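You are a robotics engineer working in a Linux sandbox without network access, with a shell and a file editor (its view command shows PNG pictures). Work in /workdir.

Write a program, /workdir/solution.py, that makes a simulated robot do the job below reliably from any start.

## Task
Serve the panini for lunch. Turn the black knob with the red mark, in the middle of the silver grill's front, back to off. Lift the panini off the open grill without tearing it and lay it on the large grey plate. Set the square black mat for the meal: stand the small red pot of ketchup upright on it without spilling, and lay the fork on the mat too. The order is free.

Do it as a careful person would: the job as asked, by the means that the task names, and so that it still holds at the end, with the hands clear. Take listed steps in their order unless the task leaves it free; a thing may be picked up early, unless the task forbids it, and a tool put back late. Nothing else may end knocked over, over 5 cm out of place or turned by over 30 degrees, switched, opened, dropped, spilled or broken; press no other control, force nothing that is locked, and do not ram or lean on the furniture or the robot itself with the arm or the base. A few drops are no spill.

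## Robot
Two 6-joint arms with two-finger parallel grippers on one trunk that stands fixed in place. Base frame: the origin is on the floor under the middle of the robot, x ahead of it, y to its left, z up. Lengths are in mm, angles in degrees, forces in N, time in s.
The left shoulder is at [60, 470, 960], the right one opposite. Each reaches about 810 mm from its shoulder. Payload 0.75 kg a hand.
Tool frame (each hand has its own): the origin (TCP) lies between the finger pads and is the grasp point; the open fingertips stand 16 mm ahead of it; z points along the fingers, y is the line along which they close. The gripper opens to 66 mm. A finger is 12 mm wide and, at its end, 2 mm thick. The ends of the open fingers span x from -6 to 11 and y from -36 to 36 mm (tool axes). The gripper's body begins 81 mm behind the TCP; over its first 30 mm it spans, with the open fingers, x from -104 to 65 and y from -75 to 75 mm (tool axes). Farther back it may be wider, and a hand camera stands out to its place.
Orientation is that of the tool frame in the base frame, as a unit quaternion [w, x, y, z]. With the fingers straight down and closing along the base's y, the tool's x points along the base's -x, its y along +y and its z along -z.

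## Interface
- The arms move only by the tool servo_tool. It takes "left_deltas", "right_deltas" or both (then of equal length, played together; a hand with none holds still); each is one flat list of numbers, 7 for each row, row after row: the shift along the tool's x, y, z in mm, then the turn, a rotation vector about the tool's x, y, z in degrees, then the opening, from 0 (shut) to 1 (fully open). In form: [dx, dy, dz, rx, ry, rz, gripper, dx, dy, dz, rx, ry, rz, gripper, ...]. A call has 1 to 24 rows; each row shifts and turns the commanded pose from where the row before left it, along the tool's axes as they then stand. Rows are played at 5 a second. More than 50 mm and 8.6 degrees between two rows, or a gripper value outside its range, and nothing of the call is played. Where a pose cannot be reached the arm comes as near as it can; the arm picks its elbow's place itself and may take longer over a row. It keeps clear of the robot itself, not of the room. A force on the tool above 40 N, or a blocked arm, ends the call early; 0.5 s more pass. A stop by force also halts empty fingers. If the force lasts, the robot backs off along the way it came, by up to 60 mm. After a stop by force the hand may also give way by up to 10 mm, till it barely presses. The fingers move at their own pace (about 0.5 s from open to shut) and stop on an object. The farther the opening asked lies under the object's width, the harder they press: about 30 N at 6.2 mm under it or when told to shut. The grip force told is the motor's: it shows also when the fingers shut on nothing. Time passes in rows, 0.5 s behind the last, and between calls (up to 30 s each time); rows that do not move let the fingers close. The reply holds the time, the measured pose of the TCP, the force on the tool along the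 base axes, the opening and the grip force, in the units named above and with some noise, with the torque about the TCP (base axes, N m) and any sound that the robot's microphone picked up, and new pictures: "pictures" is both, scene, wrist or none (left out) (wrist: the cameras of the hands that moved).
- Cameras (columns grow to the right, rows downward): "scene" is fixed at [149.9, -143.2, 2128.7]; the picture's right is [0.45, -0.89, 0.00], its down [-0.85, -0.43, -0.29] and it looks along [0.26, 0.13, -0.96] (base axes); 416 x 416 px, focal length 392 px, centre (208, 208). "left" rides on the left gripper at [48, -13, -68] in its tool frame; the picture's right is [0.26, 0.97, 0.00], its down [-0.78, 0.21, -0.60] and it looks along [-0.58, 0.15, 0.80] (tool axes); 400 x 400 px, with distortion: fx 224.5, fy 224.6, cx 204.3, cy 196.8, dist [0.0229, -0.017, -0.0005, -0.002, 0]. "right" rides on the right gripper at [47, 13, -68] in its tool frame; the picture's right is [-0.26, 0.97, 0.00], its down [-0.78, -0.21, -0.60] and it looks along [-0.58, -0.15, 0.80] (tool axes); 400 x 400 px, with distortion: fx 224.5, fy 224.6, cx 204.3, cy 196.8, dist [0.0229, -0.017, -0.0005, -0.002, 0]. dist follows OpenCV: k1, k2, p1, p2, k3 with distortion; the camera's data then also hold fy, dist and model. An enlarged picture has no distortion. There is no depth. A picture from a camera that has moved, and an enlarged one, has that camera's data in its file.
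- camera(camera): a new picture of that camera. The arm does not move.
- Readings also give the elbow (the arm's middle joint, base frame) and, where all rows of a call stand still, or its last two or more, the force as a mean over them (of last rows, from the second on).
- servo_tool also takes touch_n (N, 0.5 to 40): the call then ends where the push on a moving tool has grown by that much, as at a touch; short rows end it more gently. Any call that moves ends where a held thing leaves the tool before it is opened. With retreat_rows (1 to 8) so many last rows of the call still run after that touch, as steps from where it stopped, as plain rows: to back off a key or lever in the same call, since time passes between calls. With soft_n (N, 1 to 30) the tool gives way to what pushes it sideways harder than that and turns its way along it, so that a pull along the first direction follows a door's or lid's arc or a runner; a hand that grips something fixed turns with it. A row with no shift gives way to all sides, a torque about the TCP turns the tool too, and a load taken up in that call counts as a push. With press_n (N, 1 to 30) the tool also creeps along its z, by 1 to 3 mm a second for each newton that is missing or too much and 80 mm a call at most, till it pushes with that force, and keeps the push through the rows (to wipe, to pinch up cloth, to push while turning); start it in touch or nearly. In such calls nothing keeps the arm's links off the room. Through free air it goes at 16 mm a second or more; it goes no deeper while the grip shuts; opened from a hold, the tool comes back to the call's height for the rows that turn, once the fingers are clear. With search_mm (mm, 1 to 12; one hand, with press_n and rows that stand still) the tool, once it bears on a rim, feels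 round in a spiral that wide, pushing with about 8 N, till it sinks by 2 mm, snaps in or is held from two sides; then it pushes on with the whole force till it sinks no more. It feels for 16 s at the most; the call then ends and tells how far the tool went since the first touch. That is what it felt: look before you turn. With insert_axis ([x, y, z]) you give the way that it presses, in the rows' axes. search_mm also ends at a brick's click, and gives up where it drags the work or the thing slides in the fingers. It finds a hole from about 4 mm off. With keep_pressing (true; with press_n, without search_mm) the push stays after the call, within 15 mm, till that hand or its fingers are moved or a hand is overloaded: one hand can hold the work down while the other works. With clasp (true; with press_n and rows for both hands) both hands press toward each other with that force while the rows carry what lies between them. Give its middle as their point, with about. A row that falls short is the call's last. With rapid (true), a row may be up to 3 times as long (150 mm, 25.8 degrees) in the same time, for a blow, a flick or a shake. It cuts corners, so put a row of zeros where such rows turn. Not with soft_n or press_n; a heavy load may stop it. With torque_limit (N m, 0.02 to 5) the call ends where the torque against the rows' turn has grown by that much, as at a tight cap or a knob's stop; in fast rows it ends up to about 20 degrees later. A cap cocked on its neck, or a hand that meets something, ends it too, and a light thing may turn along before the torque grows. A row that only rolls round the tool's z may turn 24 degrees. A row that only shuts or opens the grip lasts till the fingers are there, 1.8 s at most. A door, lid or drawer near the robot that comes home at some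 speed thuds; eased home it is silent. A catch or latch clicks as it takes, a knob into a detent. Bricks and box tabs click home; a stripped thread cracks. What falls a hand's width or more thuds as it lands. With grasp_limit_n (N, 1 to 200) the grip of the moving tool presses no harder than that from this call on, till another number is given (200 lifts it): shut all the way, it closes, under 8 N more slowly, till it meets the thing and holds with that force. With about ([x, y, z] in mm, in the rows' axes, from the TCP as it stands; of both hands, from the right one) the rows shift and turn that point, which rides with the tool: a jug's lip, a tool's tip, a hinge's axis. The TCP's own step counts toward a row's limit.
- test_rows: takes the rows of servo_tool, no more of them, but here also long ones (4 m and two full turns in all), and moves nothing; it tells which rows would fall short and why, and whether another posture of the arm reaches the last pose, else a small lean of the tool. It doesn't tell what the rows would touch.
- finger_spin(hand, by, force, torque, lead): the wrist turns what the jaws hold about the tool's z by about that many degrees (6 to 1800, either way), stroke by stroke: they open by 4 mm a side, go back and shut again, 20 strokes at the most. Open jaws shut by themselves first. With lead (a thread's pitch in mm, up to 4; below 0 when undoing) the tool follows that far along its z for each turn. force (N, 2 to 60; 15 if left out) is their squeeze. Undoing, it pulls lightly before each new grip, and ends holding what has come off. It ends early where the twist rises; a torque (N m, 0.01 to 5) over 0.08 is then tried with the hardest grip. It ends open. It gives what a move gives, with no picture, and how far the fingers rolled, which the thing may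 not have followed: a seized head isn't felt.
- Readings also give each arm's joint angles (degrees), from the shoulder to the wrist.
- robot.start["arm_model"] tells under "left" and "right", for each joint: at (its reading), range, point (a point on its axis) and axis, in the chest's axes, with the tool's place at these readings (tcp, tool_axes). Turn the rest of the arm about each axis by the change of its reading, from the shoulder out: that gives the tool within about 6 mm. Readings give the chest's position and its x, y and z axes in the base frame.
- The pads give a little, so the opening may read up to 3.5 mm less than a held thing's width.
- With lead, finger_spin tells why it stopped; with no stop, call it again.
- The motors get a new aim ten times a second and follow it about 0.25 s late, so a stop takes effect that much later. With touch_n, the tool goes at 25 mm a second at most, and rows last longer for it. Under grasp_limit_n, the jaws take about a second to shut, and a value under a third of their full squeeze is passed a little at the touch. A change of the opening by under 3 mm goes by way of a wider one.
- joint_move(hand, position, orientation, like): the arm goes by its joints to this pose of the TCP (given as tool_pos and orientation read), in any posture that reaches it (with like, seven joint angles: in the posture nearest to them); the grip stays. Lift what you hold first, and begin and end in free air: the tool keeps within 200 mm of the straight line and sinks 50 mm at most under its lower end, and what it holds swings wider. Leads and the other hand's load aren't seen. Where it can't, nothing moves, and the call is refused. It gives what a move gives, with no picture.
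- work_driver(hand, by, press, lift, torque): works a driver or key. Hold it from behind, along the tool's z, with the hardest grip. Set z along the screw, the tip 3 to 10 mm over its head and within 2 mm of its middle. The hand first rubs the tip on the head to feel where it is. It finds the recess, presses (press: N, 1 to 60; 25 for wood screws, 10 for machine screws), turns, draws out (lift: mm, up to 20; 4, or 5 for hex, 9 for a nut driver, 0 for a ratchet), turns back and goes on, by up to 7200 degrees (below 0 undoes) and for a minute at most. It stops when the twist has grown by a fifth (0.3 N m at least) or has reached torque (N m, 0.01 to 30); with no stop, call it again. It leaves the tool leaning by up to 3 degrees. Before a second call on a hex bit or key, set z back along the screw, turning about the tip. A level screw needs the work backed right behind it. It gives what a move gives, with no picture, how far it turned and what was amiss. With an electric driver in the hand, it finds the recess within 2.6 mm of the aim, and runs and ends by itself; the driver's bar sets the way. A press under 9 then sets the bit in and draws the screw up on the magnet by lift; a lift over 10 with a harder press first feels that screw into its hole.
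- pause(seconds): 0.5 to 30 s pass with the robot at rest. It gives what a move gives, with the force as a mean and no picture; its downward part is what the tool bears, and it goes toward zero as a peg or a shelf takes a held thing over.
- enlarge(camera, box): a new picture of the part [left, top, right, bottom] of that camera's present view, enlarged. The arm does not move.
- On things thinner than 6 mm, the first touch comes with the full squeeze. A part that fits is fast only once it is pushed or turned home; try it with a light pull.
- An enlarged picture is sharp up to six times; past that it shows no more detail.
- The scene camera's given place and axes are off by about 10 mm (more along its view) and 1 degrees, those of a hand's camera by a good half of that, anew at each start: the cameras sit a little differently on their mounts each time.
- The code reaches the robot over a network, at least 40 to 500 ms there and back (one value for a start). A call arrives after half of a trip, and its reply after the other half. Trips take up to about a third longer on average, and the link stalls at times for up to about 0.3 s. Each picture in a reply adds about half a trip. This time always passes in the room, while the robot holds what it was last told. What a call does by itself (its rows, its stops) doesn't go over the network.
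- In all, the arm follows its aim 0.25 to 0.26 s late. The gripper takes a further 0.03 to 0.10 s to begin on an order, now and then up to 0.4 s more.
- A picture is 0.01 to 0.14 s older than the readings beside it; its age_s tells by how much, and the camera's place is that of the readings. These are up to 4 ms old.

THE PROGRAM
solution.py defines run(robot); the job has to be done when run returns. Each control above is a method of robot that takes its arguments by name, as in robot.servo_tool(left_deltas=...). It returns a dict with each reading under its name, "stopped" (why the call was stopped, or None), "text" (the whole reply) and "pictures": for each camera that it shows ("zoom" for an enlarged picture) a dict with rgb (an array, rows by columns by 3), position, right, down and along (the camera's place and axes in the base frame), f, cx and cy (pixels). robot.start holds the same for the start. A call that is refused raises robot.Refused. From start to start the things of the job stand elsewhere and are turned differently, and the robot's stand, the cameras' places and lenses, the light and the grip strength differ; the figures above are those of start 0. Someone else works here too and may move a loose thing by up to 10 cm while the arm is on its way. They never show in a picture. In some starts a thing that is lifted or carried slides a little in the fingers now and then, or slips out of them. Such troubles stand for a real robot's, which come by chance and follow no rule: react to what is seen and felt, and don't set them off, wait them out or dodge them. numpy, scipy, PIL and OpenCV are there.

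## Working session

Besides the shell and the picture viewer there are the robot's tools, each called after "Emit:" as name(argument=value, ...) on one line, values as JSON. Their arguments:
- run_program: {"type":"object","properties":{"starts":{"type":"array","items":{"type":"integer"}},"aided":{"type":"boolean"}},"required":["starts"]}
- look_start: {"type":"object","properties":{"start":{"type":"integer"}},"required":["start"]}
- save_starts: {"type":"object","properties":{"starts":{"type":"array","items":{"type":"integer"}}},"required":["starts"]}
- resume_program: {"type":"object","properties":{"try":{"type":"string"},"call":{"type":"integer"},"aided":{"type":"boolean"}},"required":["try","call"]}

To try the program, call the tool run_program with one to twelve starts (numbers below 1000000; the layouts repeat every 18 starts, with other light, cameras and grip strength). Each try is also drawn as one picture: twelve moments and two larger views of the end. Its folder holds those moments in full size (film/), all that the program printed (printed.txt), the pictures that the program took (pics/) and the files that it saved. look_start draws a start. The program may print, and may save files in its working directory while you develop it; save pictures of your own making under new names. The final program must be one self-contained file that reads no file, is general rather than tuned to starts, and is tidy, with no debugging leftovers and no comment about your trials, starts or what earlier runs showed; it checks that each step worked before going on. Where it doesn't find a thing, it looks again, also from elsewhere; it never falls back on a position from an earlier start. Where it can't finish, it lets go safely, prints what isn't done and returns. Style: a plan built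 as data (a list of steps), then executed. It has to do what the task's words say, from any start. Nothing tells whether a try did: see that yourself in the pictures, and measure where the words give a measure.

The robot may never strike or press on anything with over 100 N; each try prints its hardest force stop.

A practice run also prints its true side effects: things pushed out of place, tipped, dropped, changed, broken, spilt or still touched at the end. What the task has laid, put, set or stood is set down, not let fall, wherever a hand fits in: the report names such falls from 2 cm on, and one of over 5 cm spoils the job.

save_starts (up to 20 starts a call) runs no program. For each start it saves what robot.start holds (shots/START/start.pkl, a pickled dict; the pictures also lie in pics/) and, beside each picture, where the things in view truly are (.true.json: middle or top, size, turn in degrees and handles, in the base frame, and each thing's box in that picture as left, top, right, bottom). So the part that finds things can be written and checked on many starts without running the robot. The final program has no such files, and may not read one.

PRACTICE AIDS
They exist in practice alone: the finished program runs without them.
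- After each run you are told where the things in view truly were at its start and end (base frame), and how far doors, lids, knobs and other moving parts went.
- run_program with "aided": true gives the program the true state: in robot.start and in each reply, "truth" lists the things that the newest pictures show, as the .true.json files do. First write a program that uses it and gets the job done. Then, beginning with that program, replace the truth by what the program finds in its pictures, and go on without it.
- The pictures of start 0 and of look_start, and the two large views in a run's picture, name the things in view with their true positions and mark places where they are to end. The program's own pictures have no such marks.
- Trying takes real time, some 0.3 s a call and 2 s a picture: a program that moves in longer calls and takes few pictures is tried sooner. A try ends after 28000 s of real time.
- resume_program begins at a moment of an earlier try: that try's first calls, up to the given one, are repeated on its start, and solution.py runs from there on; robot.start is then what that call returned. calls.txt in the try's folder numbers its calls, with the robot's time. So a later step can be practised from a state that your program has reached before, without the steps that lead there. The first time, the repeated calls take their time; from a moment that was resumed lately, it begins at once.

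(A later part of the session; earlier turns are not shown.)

View /workdir/v/a.png

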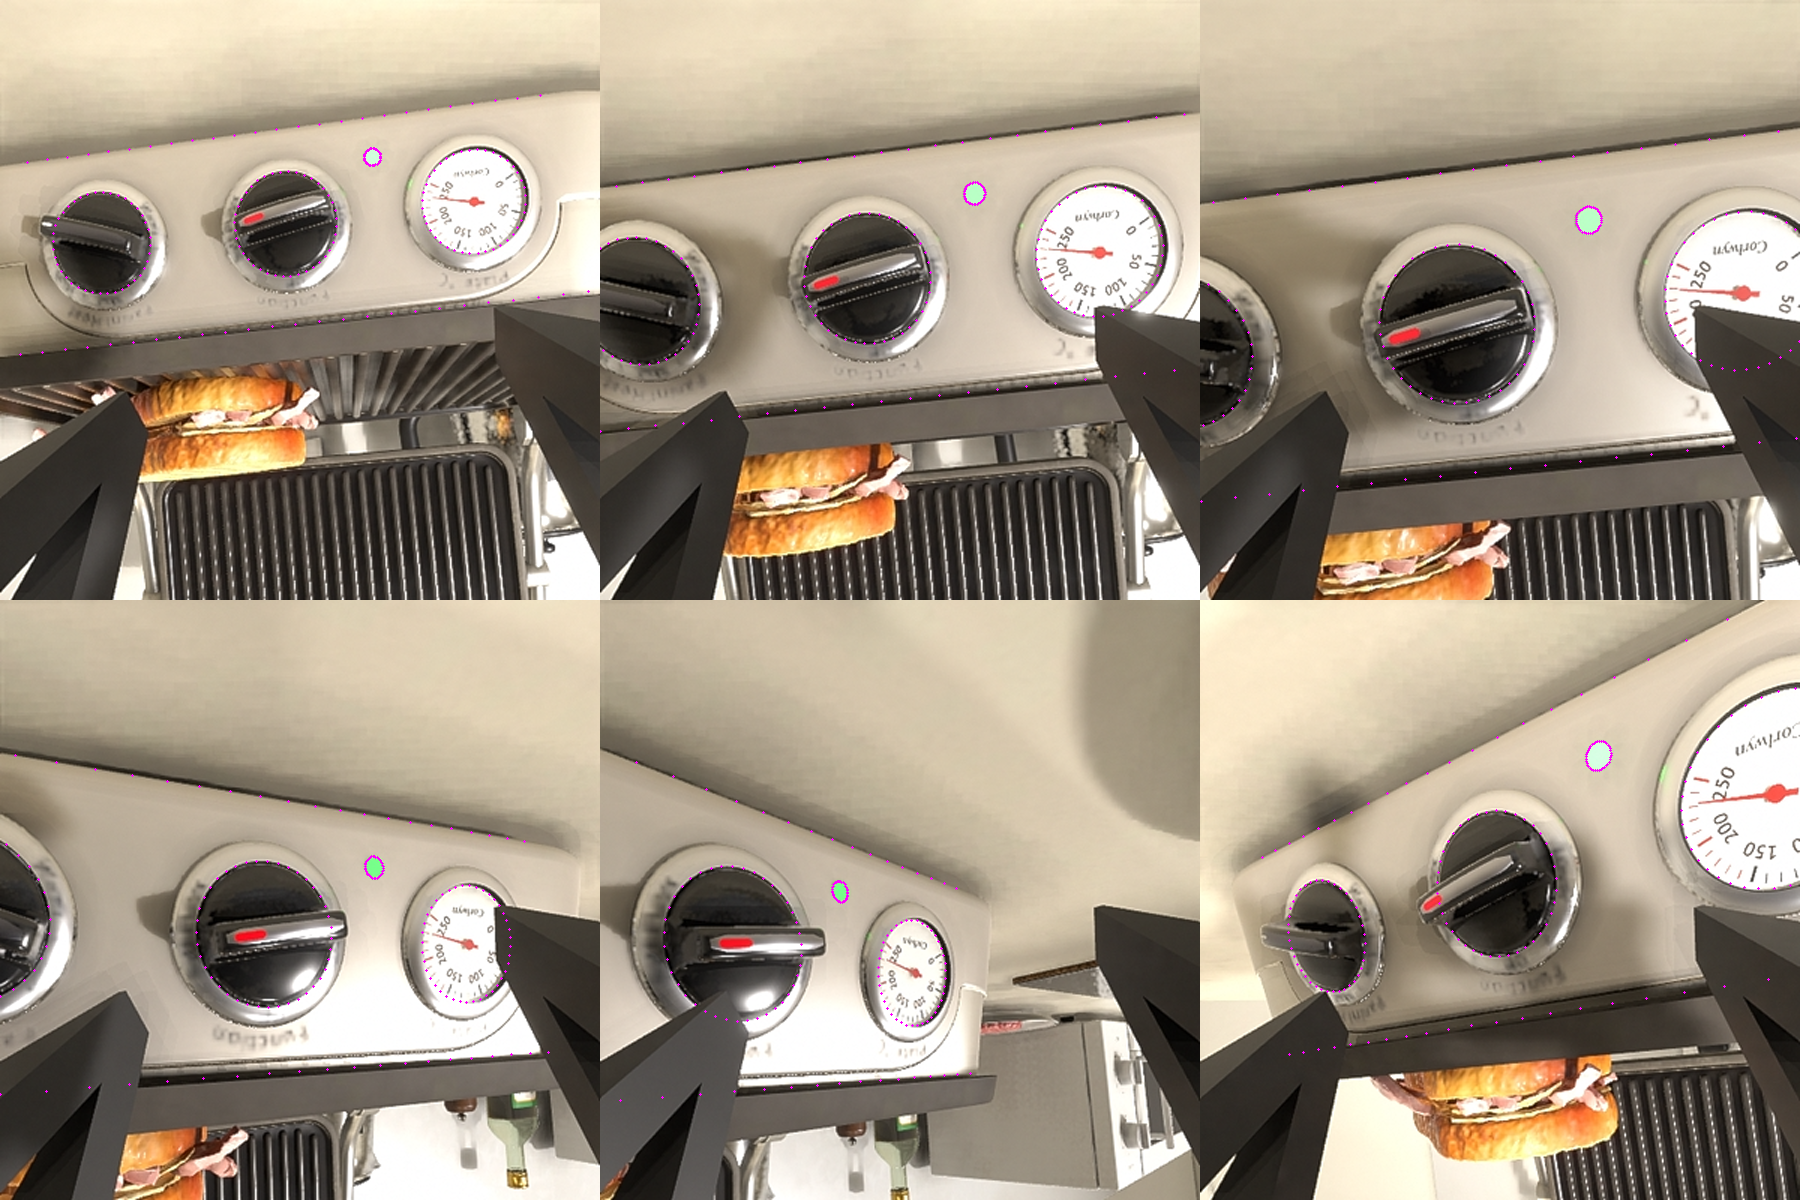

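```bash
cd /workdir; ls -la . src dev runs | head -120; cat src/p1_geo.py src/p2_view.py
```

```text
.:
total 40
drwxr-xr-x  9 agent agent 4096 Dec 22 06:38 .
drwxr-xr-x 22 root  root  4096 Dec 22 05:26 ..
drwxr-xr-x  3 agent agent 4096 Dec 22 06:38 dev
drwxr-xr-x  2 agent agent 4096 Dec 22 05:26 pics
drwxr-xr-x 22 agent agent 4096 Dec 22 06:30 runs
drwxr-xr-x 20 agent agent 4096 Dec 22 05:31 shots
-rw-r--r--  1 agent agent 1502 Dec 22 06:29 solution.py
drwxr-xr-x  2 agent agent 4096 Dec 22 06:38 src
drwxr-xr-x  3 agent agent 4096 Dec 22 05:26 start0
drwxr-xr-x  2 agent agent 4096 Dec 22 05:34 v

dev:
total 124
drwxr-xr-x 3 agent agent  4096 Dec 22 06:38 .
drwxr-xr-x 9 agent agent  4096 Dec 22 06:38 ..
drwxr-xr-x 2 agent agent  4096 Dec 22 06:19 __pycache__
-rw-r--r-- 1 agent agent 38912 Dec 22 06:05 err.pkl
-rw-r--r-- 1 agent agent  2694 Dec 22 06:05 err.py
-rw-r--r-- 1 agent agent  1090 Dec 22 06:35 err2.py
-rw-r--r-- 1 agent agent  3286 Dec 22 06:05 fing.pkl
-rw-r--r-- 1 agent agent  2800 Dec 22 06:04 fing.py
-rw-r--r-- 1 agent agent  1125 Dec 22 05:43 fitlag.py
-rw-r--r-- 1 agent agent   541 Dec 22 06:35 fm.py
-rw-r--r-- 1 agent agent  1357 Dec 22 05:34 geo.py
-rw-r--r-- 1 agent agent  7004 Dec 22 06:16 lib.py
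-rw-r--r-- 1 agent agent   566 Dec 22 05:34 mk.py
-rw-r--r-- 1 agent agent   427 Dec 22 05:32 mont.py
-rw-r--r-- 1 agent agent  1373 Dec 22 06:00 ov.py
-rw-r--r-- 1 agent agent   489 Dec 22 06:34 pm.pkl
-rw-r--r-- 1 agent agent  2315 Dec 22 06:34 pm.py
-rw-r--r-- 1 agent agent  1813 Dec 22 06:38 pm2.pkl
-rw-r--r-- 1 agent agent  3236 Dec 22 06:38 pm2.py
-rw-r--r-- 1 agent agent  1059 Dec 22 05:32 tr.py
-rw-r--r-- 1 agent agent  2768 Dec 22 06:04 vis.py

runs:
total 88
drwxr-xr-x 22 agent agent 4096 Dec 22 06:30 .
drwxr-xr-x  9 agent agent 4096 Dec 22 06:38 ..
drwxr-xr-x  3 agent agent 4096 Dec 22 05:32 002_start1
drwxr-xr-x  4 agent agent 4096 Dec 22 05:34 003_start0
drwxr-xr-x  4 agent agent 4096 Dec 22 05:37 004_start0
drwxr-xr-x  4 agent agent 4096 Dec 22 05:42 005_start0
drwxr-xr-x  4 agent agent 4096 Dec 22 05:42 005_start22
drwxr-xr-x  4 agent agent 4096 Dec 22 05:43 005_start3
drwxr-xr-x  4 agent agent 4096 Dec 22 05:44 006_start3
drwxr-xr-x  4 agent agent 4096 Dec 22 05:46 007_start3
drwxr-xr-x  4 agent agent 4096 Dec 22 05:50 008_start3
drwxr-xr-x  4 agent agent 4096 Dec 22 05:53 009_start3
drwxr-xr-x  4 agent agent 4096 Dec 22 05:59 010_start0
drwxr-xr-x  4 agent agent 4096 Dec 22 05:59 010_start16
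drwxr-xr-x  4 agent agent 4096 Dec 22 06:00 010_start3
drwxr-xr-x  3 agent agent 4096 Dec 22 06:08 011_start2
drwxr-xr-x  4 agent agent 4096 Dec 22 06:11 012_start2
drwxr-xr-x  4 agent agent 4096 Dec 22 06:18 013_start3
drwxr-xr-x  4 agent agent 4096 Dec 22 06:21 014_start3
drwxr-xr-x  4 agent agent 4096 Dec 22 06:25 015_start3
drwxr-xr-x  4 agent agent 4096 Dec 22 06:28 016_start3
drwxr-xr-x  4 agent agent 4096 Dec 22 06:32 017_start3

src:
total 16
drwxr-xr-x 2 agent agent 4096 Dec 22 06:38 .
drwxr-xr-x 9 agent agent 4096 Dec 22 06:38 ..
-rw-r--r-- 1 agent agent 3291 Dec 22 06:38 p1_geo.py
-rw-r--r-- 1 agent agent 2793 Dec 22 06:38 p2_view.py
"""Serves the panini: grill off, panini on the plate, ketchup pot and fork on the mat.

Lengths are in mm and angles in degrees, in the base frame. The scene camera finds the things;
the hand cameras measure them closely and, in doing so, the offsets of the arms' joints.
"""
import itertools
from dataclasses import dataclass, field
from typing import Callable

import cv2
import numpy as np
from scipy import ndimage
from scipy.spatial.transform import Rotation

UP = np.array([0.0, 0.0, 1.0])
COUNTER = 910.0


class Trouble(Exception):
    """A step did not go as planned; it may be tried again."""


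# ---------------------------------------------------------------- geometry

def turn(vector):
    return cv2.Rodrigues(np.radians(np.asarray(vector, float)))[0]


def turn_vector(matrix):
    return Rotation.from_matrix(matrix).as_rotvec(degrees=True)


def wrap(angle, period=360.0):
    return (angle + period / 2) % period - period / 2


def heading(yaw):
    yaw = np.radians(yaw)
    return np.stack([np.cos(yaw), np.sin(yaw), np.zeros_like(yaw)], -1)


def bearing(vector):
    return np.degrees(np.arctan2(vector[..., 1], vector[..., 0]))


def flat_distance(a, b):
    return np.linalg.norm(np.asarray(a)[..., :2] - np.asarray(b)[..., :2], axis=-1)


def attitude(yaw, pitch, roll=0.0):
    """Tool axes; pitch is below the horizontal, and at roll 0 the camera is underneath."""
    return turn([0, 0, yaw]) @ turn([0, 90 + pitch, 0]) @ turn([0, 0, roll])


def axes_of(pose):
    """A thing's pose is x, y, z, yaw and two small tilts about the base's x and y."""
    return turn([pose[4], pose[5], 0]) @ turn([0, 0, pose[3]])


def placed(points, pose):
    return np.asarray(points) @ axes_of(pose).T + pose[:3]


UPPER_ARM, FOREARM, HAND, ELBOW_SKEW = 305.9, 300.0, 199.7, 11.3
JOINT_RANGE = np.array([[-175, 175], [-104, 70], [2, 178], [-175, 175], [-105, 126], [-175, 175]])


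def forward(shoulder, joints):
    """Place and axes of the tool."""
    base = turn([0, 0, joints[0]])
    upper = base @ turn([0, joints[1] + ELBOW_SKEW, 0])
    fore = base @ turn([0, joints[1] + joints[2], 0])
    axes = fore @ turn([0, 0, joints[3]]) @ turn([0, joints[4], 0]) @ turn([0, 0, joints[5]])
    return shoulder + UPPER_ARM * upper[:, 2] + FOREARM * fore[:, 2] + HAND * axes[:, 2], axes


def inverse(shoulder, place, axes, near):
    """The joints nearest to those given that put the tool there, or as far out as the arm goes."""
    wrist = place - HAND * axes[:, 2] - shoulder
    span = min(np.linalg.norm(wrist), UPPER_ARM + FOREARM - 1)
    bend = np.arccos((span**2 - UPPER_ARM**2 - FOREARM**2) / (2 * UPPER_ARM * FOREARM))
    rise = np.arccos((span**2 + UPPER_ARM**2 - FOREARM**2) / (2 * UPPER_ARM * span))
    lean = np.arctan2(np.hypot(wrist[0], wrist[1]), wrist[2]) - rise
    arm = [bearing(wrist), np.degrees(lean) - ELBOW_SKEW, np.degrees(bend) + ELBOW_SKEW]
    rest = (turn([0, 0, arm[0]]) @ turn([0, arm[1] + arm[2], 0])).T @ axes
    twist = bearing(rest[:, 2])
    flex = np.degrees(np.arccos(np.clip(rest[2, 2], -1, 1)))
    roll = np.degrees(np.arctan2(rest[2, 1], -rest[2, 0]))
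    postures = [arm + [twist, flex, roll], arm + [wrap(twist + 180), -flex, wrap(roll + 180)]]
    return min(np.array(postures), key=lambda joints: np.abs(joints - near).sum())


# ---------------------------------------------------------------- pictures

def lightness(rgb):
    return np.log(rgb.mean(2) + 25)


def redness(rgb):
    return np.log(rgb[..., 0] + 20) - np.log(rgb[..., 1] + 20)


def warmth(rgb):
    return (rgb[..., 0] - rgb[..., 2]) / 128


def paleness(rgb):
    """High on the beige counter, also in shadow, and low on grey china."""
    return 2 * np.log(rgb[..., 0] + 20) - 1.5 * np.log(rgb[..., 2] + 20)


class View:
    """A picture and where it was taken from; a hand camera's place depends on the joint offsets."""

    def __init__(self, picture, stand=None, offsets=np.zeros(6), doubt=np.eye(6)):
        self.picture = picture
        self.rgb = picture["rgb"].astype(np.float32)
        self.size = len(self.rgb)
        given = (np.array(picture["position"], float),
                 np.stack([picture["right"], picture["down"], picture["along"]], 1))
        self.stand = stand or (lambda _: given)
        self.offsets, self.doubt = offsets, doubt
        self.hidden = np.zeros(self.rgb.shape[:2], bool)
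        self.channels = {}

    def channel(self, measure):
        if measure not in self.channels:
            self.channels[measure] = measure(self.rgb)
        return self.channels[measure]

    @property
    def position(self):
        return self.stand(self.offsets)[0]

    def mm_per_pixel(self, place):
        return np.linalg.norm(place[:3] - self.position) / self.picture["f"]

    def lens(self, points):
        """Pixels of points given in the camera's own axes."""
        picture = self.picture
        depth = np.maximum(points[..., 2], 1e-3)
        x, y = points[..., 0] / depth, points[..., 1] / depth
        if "dist" in picture:
            k1, k2, p1, p2, _ = picture["dist"]
            r2 = np.minimum(x * x + y * y, 2.5)
            gain = 1 + k1 * r2 + k2 * r2 * r2 + 2 * p1 * y + 2 * p2 * x
            x, y = x * gain + p2 * r2, y * gain + p1 * r2
        return np.stack([picture["f"] * x + picture["cx"],
                         picture.get("fy", picture["f"]) * y + picture["cy"]], -1)

    def pixels(self, points, offsets=None):
        position, axes = self.stand(self.offsets if offsets is None else offsets)
        return self.lens((points - position) @ axes)

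    def pick(self, image, pixels):
        """The image's nearest values, and whether those pixels are in plain view."""
        at = np.clip(pixels + 0.5, 0, self.size - 1).astype(np.int32)
        column, row = at[..., 0], at[..., 1]
        inside = (np.minimum(row, column) > 2) & (np.maximum(row, column) < self.size - 3)
        return image[row, column], inside & ~self.hidden[row, column]


def sample(image, pixels):
    return ndimage.map_coordinates(image, [pixels[..., 1], pixels[..., 0]], order=1, mode="nearest")
```

```bash
cd /workdir; cat dev/lib.py dev/vis.py dev/fing.py
```

```text
import numpy as np, pickle, time, cv2
from scipy.spatial.transform import Rotation as Rot
np.set_printoptions(suppress=True,precision=1,linewidth=170)
def quatR(q): return Rot.from_quat([q[1],q[2],q[3],q[0]]).as_matrix()
def Rquat(R): return [float(x) for x in np.roll(Rot.from_matrix(R).as_quat(),1)]
def rv2R(v): return Rot.from_rotvec(v,degrees=True).as_matrix()
def R2rv(R): return Rot.from_matrix(R).as_rotvec(degrees=True)
def frame(yaw,pitch,roll=0):
    "pitch below horizontal; roll 0: camera underneath / on the robot's side"
    y,p=np.radians([yaw,pitch])
    z=np.array([np.cos(p)*np.cos(y),np.cos(p)*np.sin(y),-np.sin(p)]); yy=np.array([-np.sin(y),np.cos(y),0])
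    return np.stack([np.cross(yy,z),yy,z],1)@rv2R([0,0,roll])
J=[0,1,3,4,5,6]
class Kin:
    def __init__(s,start,h):
        m=start['arm_model'][h]; s.rng=np.array(m['range'])[J]; s.pt=np.array(m['point'])[J]+[0,0,960.]
        k=np.sign(m['axis'][0][2]); s.sign=np.array([k,1,1,k,1,k])
    def ik(s,p,R,q):
        w=p-199.7*R[:,2]-s.pt[1]; r=np.hypot(w[0],w[1]); d=np.hypot(r,w[2]); a,b=305.9,300.
        err=max(0,d-604); d=min(d,604)
        bend=np.degrees(np.arccos((d*d-a*a-b*b)/(2*a*b)))
        q1=np.degrees(np.arctan2(w[1],w[0])); q2=np.degrees(np.arctan2(r,w[2])-np.arccos((d*d+a*a-b*b)/(2*a*d)))-11.3; q3=bend+11.3
        M=(rv2R([0,0,q1])@rv2R([0,q2+q3,0])).T@R
        q5=np.degrees(np.arccos(np.clip(M[2,2],-1,1))); q4=np.degrees(np.arctan2(M[1,2],M[0,2])); q6=np.degrees(np.arctan2(M[2,1],-M[2,0]))
        wrap=lambda x:(x+180)%360-180
        c=[np.array([q1,q2,q3,q4,q5,q6]),np.array([q1,q2,q3,wrap(q4+180),-q5,wrap(q6+180)])]
        o=min(c,key=lambda x:np.abs(x-q).sum()); oc=np.clip(o,s.rng[:,0],s.rng[:,1])
        return oc,err+3*np.abs(o-oc).max()
    def fk(s,q):
        t,b=np.radians([q[1]+11.3,q[1]+q[2]]); Z=rv2R([0,0,q[0]])
        R=Z@rv2R([0,q[1]+q[2],0])@rv2R([0,0,q[3]])@rv2R([0,q[4],0])@rv2R([0,0,q[5]])
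        return s.pt[1]+Z@[305.9*np.sin(t)+300*np.sin(b),0,305.9*np.cos(t)+300*np.cos(b)]+199.7*R[:,2],R
    def lag(s,q,way):
        t,b=np.radians([q[1]+11.3,q[1]+q[2]]); r=(s.fk(q)[0]-s.pt[1])[:2]@[np.cos(np.radians(q[0])),np.sin(np.radians(q[0]))]
        g=(2*305.9*np.sin(t)+300*np.sin(b)+0.5*r)/1000
        return np.array([0,0.08+1.6*g,0.25,0,0.12,0])-way*np.array([0.15,0.5+0.62*abs(g),0.5,0.15,0.23,0.18])
class Arm:
    def __init__(s,robot,h,start=None):
        s.r=robot;s.h=h;s.k=Kin(start or robot.start,h);s.take(robot.start);s.g=min(1,s.w/66);s.way=np.zeros(6);s.bias=np.zeros(6)
        s.p=s.mp.copy();s.R=s.mR.copy();s.cp=s.p.copy();s.cR=s.R.copy();s.qg=s.q.copy()
    def take(s,o):
        h=s.h;s.o=o;s.mp=np.array(o[h+'_tool_pos']);s.mR=quatR(o[h+'_orientation']);s.F=np.array(o[h+'_ft_force']);s.w=o[h+'_opening']
        s.q=s.k.ik(s.mp,s.mR,np.array(o[h+'_joint angles'])[J]*s.k.sign)[0]
    def rep(s,tag=''):
        o=s.o; tr=''
        for t in o.get('truth') or []:
            if t['name']=='panini' and s.h=='right': tr+=' PAN %s %s'%(t['centre'],t['top_z'])
            if t['name']=='function dial' and t['now']<80: tr+=' DIAL %s'%t['now']
        print(tag,'t',o['clock'],s.p.round(0),'e',(s.mp-s.p),R2rv(s.mR@s.R.T),'F',s.F.round(0),'w',s.w,o[s.h+'_grasp_force'],(o['stopped'] or '')[:70],tr)
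    def play(s,cmds,pic,**kw):
        rows=[];ends=[];cp,cR=s.cp,s.cR
        for p,R,g in cmds:
            rv=R2rv(cR.T@R); n=int(max(1,np.ceil(np.linalg.norm(p-cp)/48),np.ceil(np.linalg.norm(rv)/8.4))); dp=(p-cp)/n
            for i in range(n):
                rows.append(list(cR.T@dp)+list(rv/n)+[min(1,max(0,g))]); cR=cR@rv2R(rv/n); cp=cp+dp; ends.append((cp,cR))
        n=len(rows)
        for i in range(0,n,24):
            o=s.r.servo_tool(**{s.h+'_deltas':[float(x) for r in rows[i:i+24] for x in r]},pictures=pic if i+24>=n else 'none',**kw)
            s.take(o)
            if o['stopped']:
                import re
                m=re.search(r'row (\d+)',o['stopped']); k=i+int(m.group(1))-1 if m else min(n,i+24)-1
                a=ends[k-1] if k else (s.cp,s.cR); b=ends[k]; d=b[0]-a[0]
                t=(s.mp-a[0])@d/(d@d) if d@d>1e-6 else 0.5
                s.cp=a[0]+t*d; s.cR=a[1]@rv2R(np.clip(t,0,1)*R2rv(a[1].T@b[1])); s.p=s.mp.copy(); s.R=s.mR.copy(); s.qg=s.q.copy()
                return False
        s.cp,s.cR=cp,cR
        return True
    def path(s,poses,pic='none',still=0,**kw):
        cmds=[];q=s.qg
        for p,R,g in poses:
            qn,e=s.k.ik(p,R,q)
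            if e>2: print('UNREACH',p,e,qn)
            s.way=np.clip(s.way+(qn-q)/0.1,-1,1); q=qn
            cmds.append(s.k.fk(q-s.k.lag(q,s.way)-s.bias)+(g,))
        s.qg=q;s.p,s.R,s.g=poses[-1]
        return s.play(cmds+[cmds[-1]]*still,pic,**kw)
    def hold(s,pic='none',n=1):
        s.way*=0
        s.play([s.k.fk(s.qg-s.k.lag(s.qg,s.way)-s.bias)+(s.g,)]*n,pic)
    def settle(s,tol=1.0,n=5):
        for i in range(n):
            e=s.qg-s.q
            if s.dbg: print('   settle',s.mp-s.p,np.array2string(e,precision=2),s.way,np.array2string(s.bias,precision=2))
            if np.linalg.norm(s.mp-s.p)<tol: break
            big=np.abs(e)>0.06
            s.bias-=np.where(big&(np.sign(e)==np.sign(s.way)),e*0.8,0); s.bias=np.clip(s.bias,-1.5,1.5)
            s.way=np.where(big,np.sign(e),0)
            s.play([s.k.fk(s.qg-s.k.lag(s.qg,s.way)-s.bias)+(s.g,)],'none')
    dbg=False
    def go(s,p=None,R=None,pic='none',step=25,g=None,still=0,tag='',ang=6,quiet=False,tol=None,n=1,**kw):
        p=s.p if p is None else np.array(p,float); R=s.R if R is None else R
        g=s.g if g is None else g
        rv=R2rv(s.R.T@R)
        n=int(max(n,np.ceil(np.linalg.norm(p-s.p)/step),np.ceil(np.linalg.norm(rv)/ang)))
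        ok=s.path([(s.p+(p-s.p)*t,s.R@rv2R(rv*t),s.g+(g-s.g)*t) for t in np.arange(1,n+1)/n],pic if not tol else 'none',still,**kw)
        if tol and ok:
            e0=s.mp-s.p; s.settle(tol); tag+=' (first %s)'%e0
            s.hold(pic)
        if not quiet or not ok: s.rep(tag)
        return ok
    def jm(s,p,R,**kw):
        q0=s.q
        s.take(s.r.joint_move(hand=s.h,position=[float(x) for x in p],orientation=Rquat(R),**kw)); s.cp=np.array(p,float);s.cR=R
        s.p=s.mp.copy();s.R=s.mR.copy();s.qg=s.q.copy();s.way=np.sign(s.q-q0);s.rep('jm')
def Rc(c): return np.stack([c['right'],c['down'],c['along']],1)
def K(c): return np.array([[c['f'],0,c['cx']],[0,c.get('fy',c['f']),c['cy']],[0,0,1]])
def proj(c,P):
    P=np.asarray(P,float); q=(P.reshape(-1,3)-c['position'])@Rc(c)
    uv=cv2.projectPoints(q,np.zeros(3),np.zeros(3),K(c),np.array(c.get('dist',np.zeros(5)),float))[0]
    return uv.reshape(P.shape[:-1]+(2,))
def zoom(robot,cam,c,P,half_mm):
    u,v=proj(c,P); r=half_mm*c['f']/np.linalg.norm(np.array(P)-c['position']); n=c['rgb'].shape[0]
    u=np.clip(u,r,n-r);v=np.clip(v,r,n-r)
    return robot.enlarge(camera=cam,box=[int(u-r),int(v-r),int(u-r)+int(2*r),int(v-r)+int(2*r)])['pictures']['zoom']
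def pan(o):
    for t in o.get('truth') or []:
        if t['name']=='panini': return t
import numpy as np, cv2
from scipy.spatial.transform import Rotation as Rot
from scipy import ndimage
def rv2R(v): return Rot.from_rotvec(v,degrees=True).as_matrix()
def R2rv(R): return Rot.from_matrix(R).as_rotvec(degrees=True)
def quatR(q): return Rot.from_quat([q[1],q[2],q[3],q[0]]).as_matrix()
def pix(c,q):
    "camera-frame points -> pixels"
    z=np.maximum(q[...,2],1e-3); x=q[...,0]/z;y=q[...,1]/z
    if 'dist' in c:
        k1,k2,p1,p2,_=c['dist']; r2=np.minimum(x*x+y*y,2.5); k=1+k1*r2+k2*r2*r2
        x,y=x*k+2*p1*x*y+p2*(r2+2*x*x),y*k+p1*(r2+2*y*y)+2*p2*x*y
    return np.stack([c['f']*x+c['cx'],c.get('fy',c['f'])*y+c['cy']],-1)
def samp(img,uv): return ndimage.map_coordinates(img,[uv[...,1],uv[...,0]],order=1,mode='nearest')
def gray(c): return np.log(c['rgb'].astype(np.float32).mean(2)+25)
def normals(uv,uv2):
    t=uv2-uv; t/=np.linalg.norm(t,axis=-1,keepdims=True)+1e-9; return np.stack([t[...,1],-t[...,0]],-1)
def shift_search(img,uv,n,reach,cap=0.12):
    g=cv2.GaussianBlur(img,(0,0),1.5); gx=cv2.Sobel(g,-1,1,0)/8; gy=cv2.Sobel(g,-1,0,1)/8
    s=np.arange(-reach,reach+1,2.); S=np.stack(np.meshgrid(s,s),-1).reshape(-1,1,2)
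    p=np.clip(np.round(uv+S).astype(int),0,img.shape[0]-1)
    sc=np.clip(gx[p[...,1],p[...,0]]*n[:,0]+gy[p[...,1],p[...,0]]*n[:,1],-cap/2,cap).mean(1)
    return S[sc.argmax(),0],sc.max()
def find_edges(img,uv,n,reach,least=0.03):
    t=np.arange(-reach-1,reach+1.01,0.5); P=uv[:,None]+t[:,None]*n[:,None]; tn=np.stack([-n[:,1],n[:,0]],-1)[:,None]
    v=(samp(img,P)+samp(img,P+tn)+samp(img,P-tn))/3
    g=ndimage.gaussian_filter1d(v,1.2,axis=1,order=1)*2
    i=(g*np.exp(-0.5*(t/(reach*1.2))**2))[:,1:-1].argmax(1)+1; k=np.arange(len(i))
    a,b,c=g[k,i-1],g[k,i],g[k,i+1]
    d=t[i]+0.25*np.clip((a-c)/np.minimum(a-2*b+c,-1e-9),-1,1)
    ok=(b>least)&(b>=a)&(b>=c)&(uv.min(1)>3)&(uv.max(1)<img.shape[0]-4)
    return uv+d[:,None]*n,ok
def mount(o,h):
    c=o['pictures'][h];p=np.array(o[h+'_tool_pos']);R=quatR(o[h+'_orientation'])
    return R.T@(c['position']-p),R.T@np.stack([c['right'],c['down'],c['along']],1)
def nominal(h):
    s=1 if h=='right' else -1
    r=np.array([-s*0.256,0.967,0.0]);a=np.array([-0.5765,-s*0.153,0.8025])
    return np.array([44.3,s*12.5,-67.5]),Rot.from_matrix(np.stack([r,np.cross(a,r),a],1)).as_matrix()
def solve(res,x,sigma,scale,n=3,x0=None):
    x=np.array(x,float);sigma=np.array(sigma,float);x0=np.zeros(len(x)) if x0 is None else x0
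    for i in range(n):
        r=res(x);Jm=np.stack([(res(x+0.01*s*e)-r)/0.01 for s,e in zip(sigma,np.eye(len(x)))],1)
        d=np.zeros(len(x))
        for j in range(6):
            w=1/(1+((r+Jm@d)/scale)**2)
            d=-np.linalg.solve(Jm.T@(Jm*w[:,None])+np.eye(len(x)),Jm.T@(w*r)+(x-x0)/sigma)
        x=x+d*sigma
    return x
import sys; sys.path.insert(0,'dev')
from vis import *; import pickle; from tr import start
from scipy.optimize import least_squares
np.set_printoptions(suppress=True,precision=2,linewidth=170)
def fmodel(sh,w):
    P=[];T=[]
    for s in(-1,1):
        a0,a1,y0,yt,tx,ty,bx,by=sh
        A=np.array([a0,s*(w/2+y0),16]);B=np.array([a1,s*(w/2+y0),16]);A2=A+[0,s*yt,0]
        dt=np.array([tx,s*ty,-1]);db=np.array([bx,s*by,-1])
        for t in np.linspace(2,26,13): P.append(A2+dt*t);T.append(s*dt)
        for t in np.linspace(0.15,0.85,8): P.append(A+(B-A)*t);T.append(-s*(B-A)/12)
        for t in np.linspace(2,34,13): P.append(B+db*t);T.append(-s*db)
    return np.array(P),np.array(T)
G={}
for r in(0,3,16):
    d=pickle.load(open(f'runs/010_start{r}/data.pkl','rb'))
    for e in d['D']:
        o=e['o'];h=e['h']
        if e.get('cal') and o[h+'_opening']>10: G.setdefault((r,h),[]).append((o['pictures'][h],o[h+'_opening']))
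for r in range(18):
    s=start(r)
    for h in('left','right'): G.setdefault((r,h),[]).append((s['pictures'][h],s[h+'_opening']))
keys=list(G); sh=np.array([5.1,-5.1,0.25,1.4,0.2,0.43,-0.21,0.0]); X=np.zeros((len(keys),6))
def pr(k,x,sh,c,w):
    p,R=nominal(k[1]);P,T=fmodel(sh,w);R=rv2R(x[3:])@R;p=p+x[:3]
    uv=pix(c,(P-p)@R);return uv,normals(uv,pix(c,(P+T*0.3-p)@R))
for i,k in enumerate(keys):
    c,w=G[k][0];uv,n=pr(k,X[i],sh,c,w);p,R=nominal(k[1]);P,T=fmodel(sh,w)
    g=cv2.GaussianBlur(gray(c),(0,0),1.5); gx=cv2.Sobel(g,-1,1,0)/8; gy=cv2.Sobel(g,-1,0,1)/8
    S=np.mgrid[-16:16.1:1,-16:16.1:1,-16:16.1:2].reshape(3,-1).T
    q=np.clip(np.round(pix(c,((P-p)@R)[None]-S[:,None])).astype(int),0,399)
    sc=np.clip(gx[q[...,1],q[...,0]]*n[:,0]+gy[q[...,1],q[...,0]]*n[:,1],-0.03,0.06).mean(1);X[i,:3]=R@S[sc.argmax()]
for reach in(5,3,2,2):
    E=[]
    for i,k in enumerate(keys):
        for c,w in G[k]:
            uv,n=pr(k,X[i],sh,c,w);q,ok=find_edges(gray(c),uv,n,reach);E.append((i,k,c,w,q,n,ok))
    def res(v):
        s=v[:8];Y=v[8:].reshape(-1,6);r=[]
        for i,k,c,w,q,n,ok in E: r.append(((pr(k,Y[i],s,c,w)[0]-q)*n).sum(1)[ok])
        return np.concatenate(r+[[(s[0]+s[1])*5]*20])
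    v=solve(lambda v:res(v)*2,np.r_[sh,X.ravel()],np.r_[1,1,1,1,.1,.1,.1,1e-4,np.tile([5,5,5,.6,.6,.6],len(X))],max(0.8,reach/2.5),2,np.r_[5,-5,0,1.3,.2,.45,-.2,0,X.ravel()*0]);sh=v[:8];X=v[8:].reshape(-1,6);r=res(v);print(reach,sh,np.median(abs(r)),np.mean(abs(r)<1))
print(X.mean(0),X.std(0));print(X[:8])
pickle.dump((sh,dict(zip(keys,X))),open('dev/fing.pkl','wb'))
ims=[]
for i,k,c,w,q,n,ok in E[::7][:8]:
    im=cv2.resize(c['rgb'][:,:,::-1],None,fx=1,fy=1).copy()
    for u,v in pr(k,X[i],sh,c,w)[0]: cv2.circle(im,(int(u+.5),int(v+.5)),1,(0,255,0),-1)
    ims.append(im)
cv2.imwrite('v/a.png',np.vstack([np.hstack(ims[:4]),np.hstack(ims[4:8])]))
```

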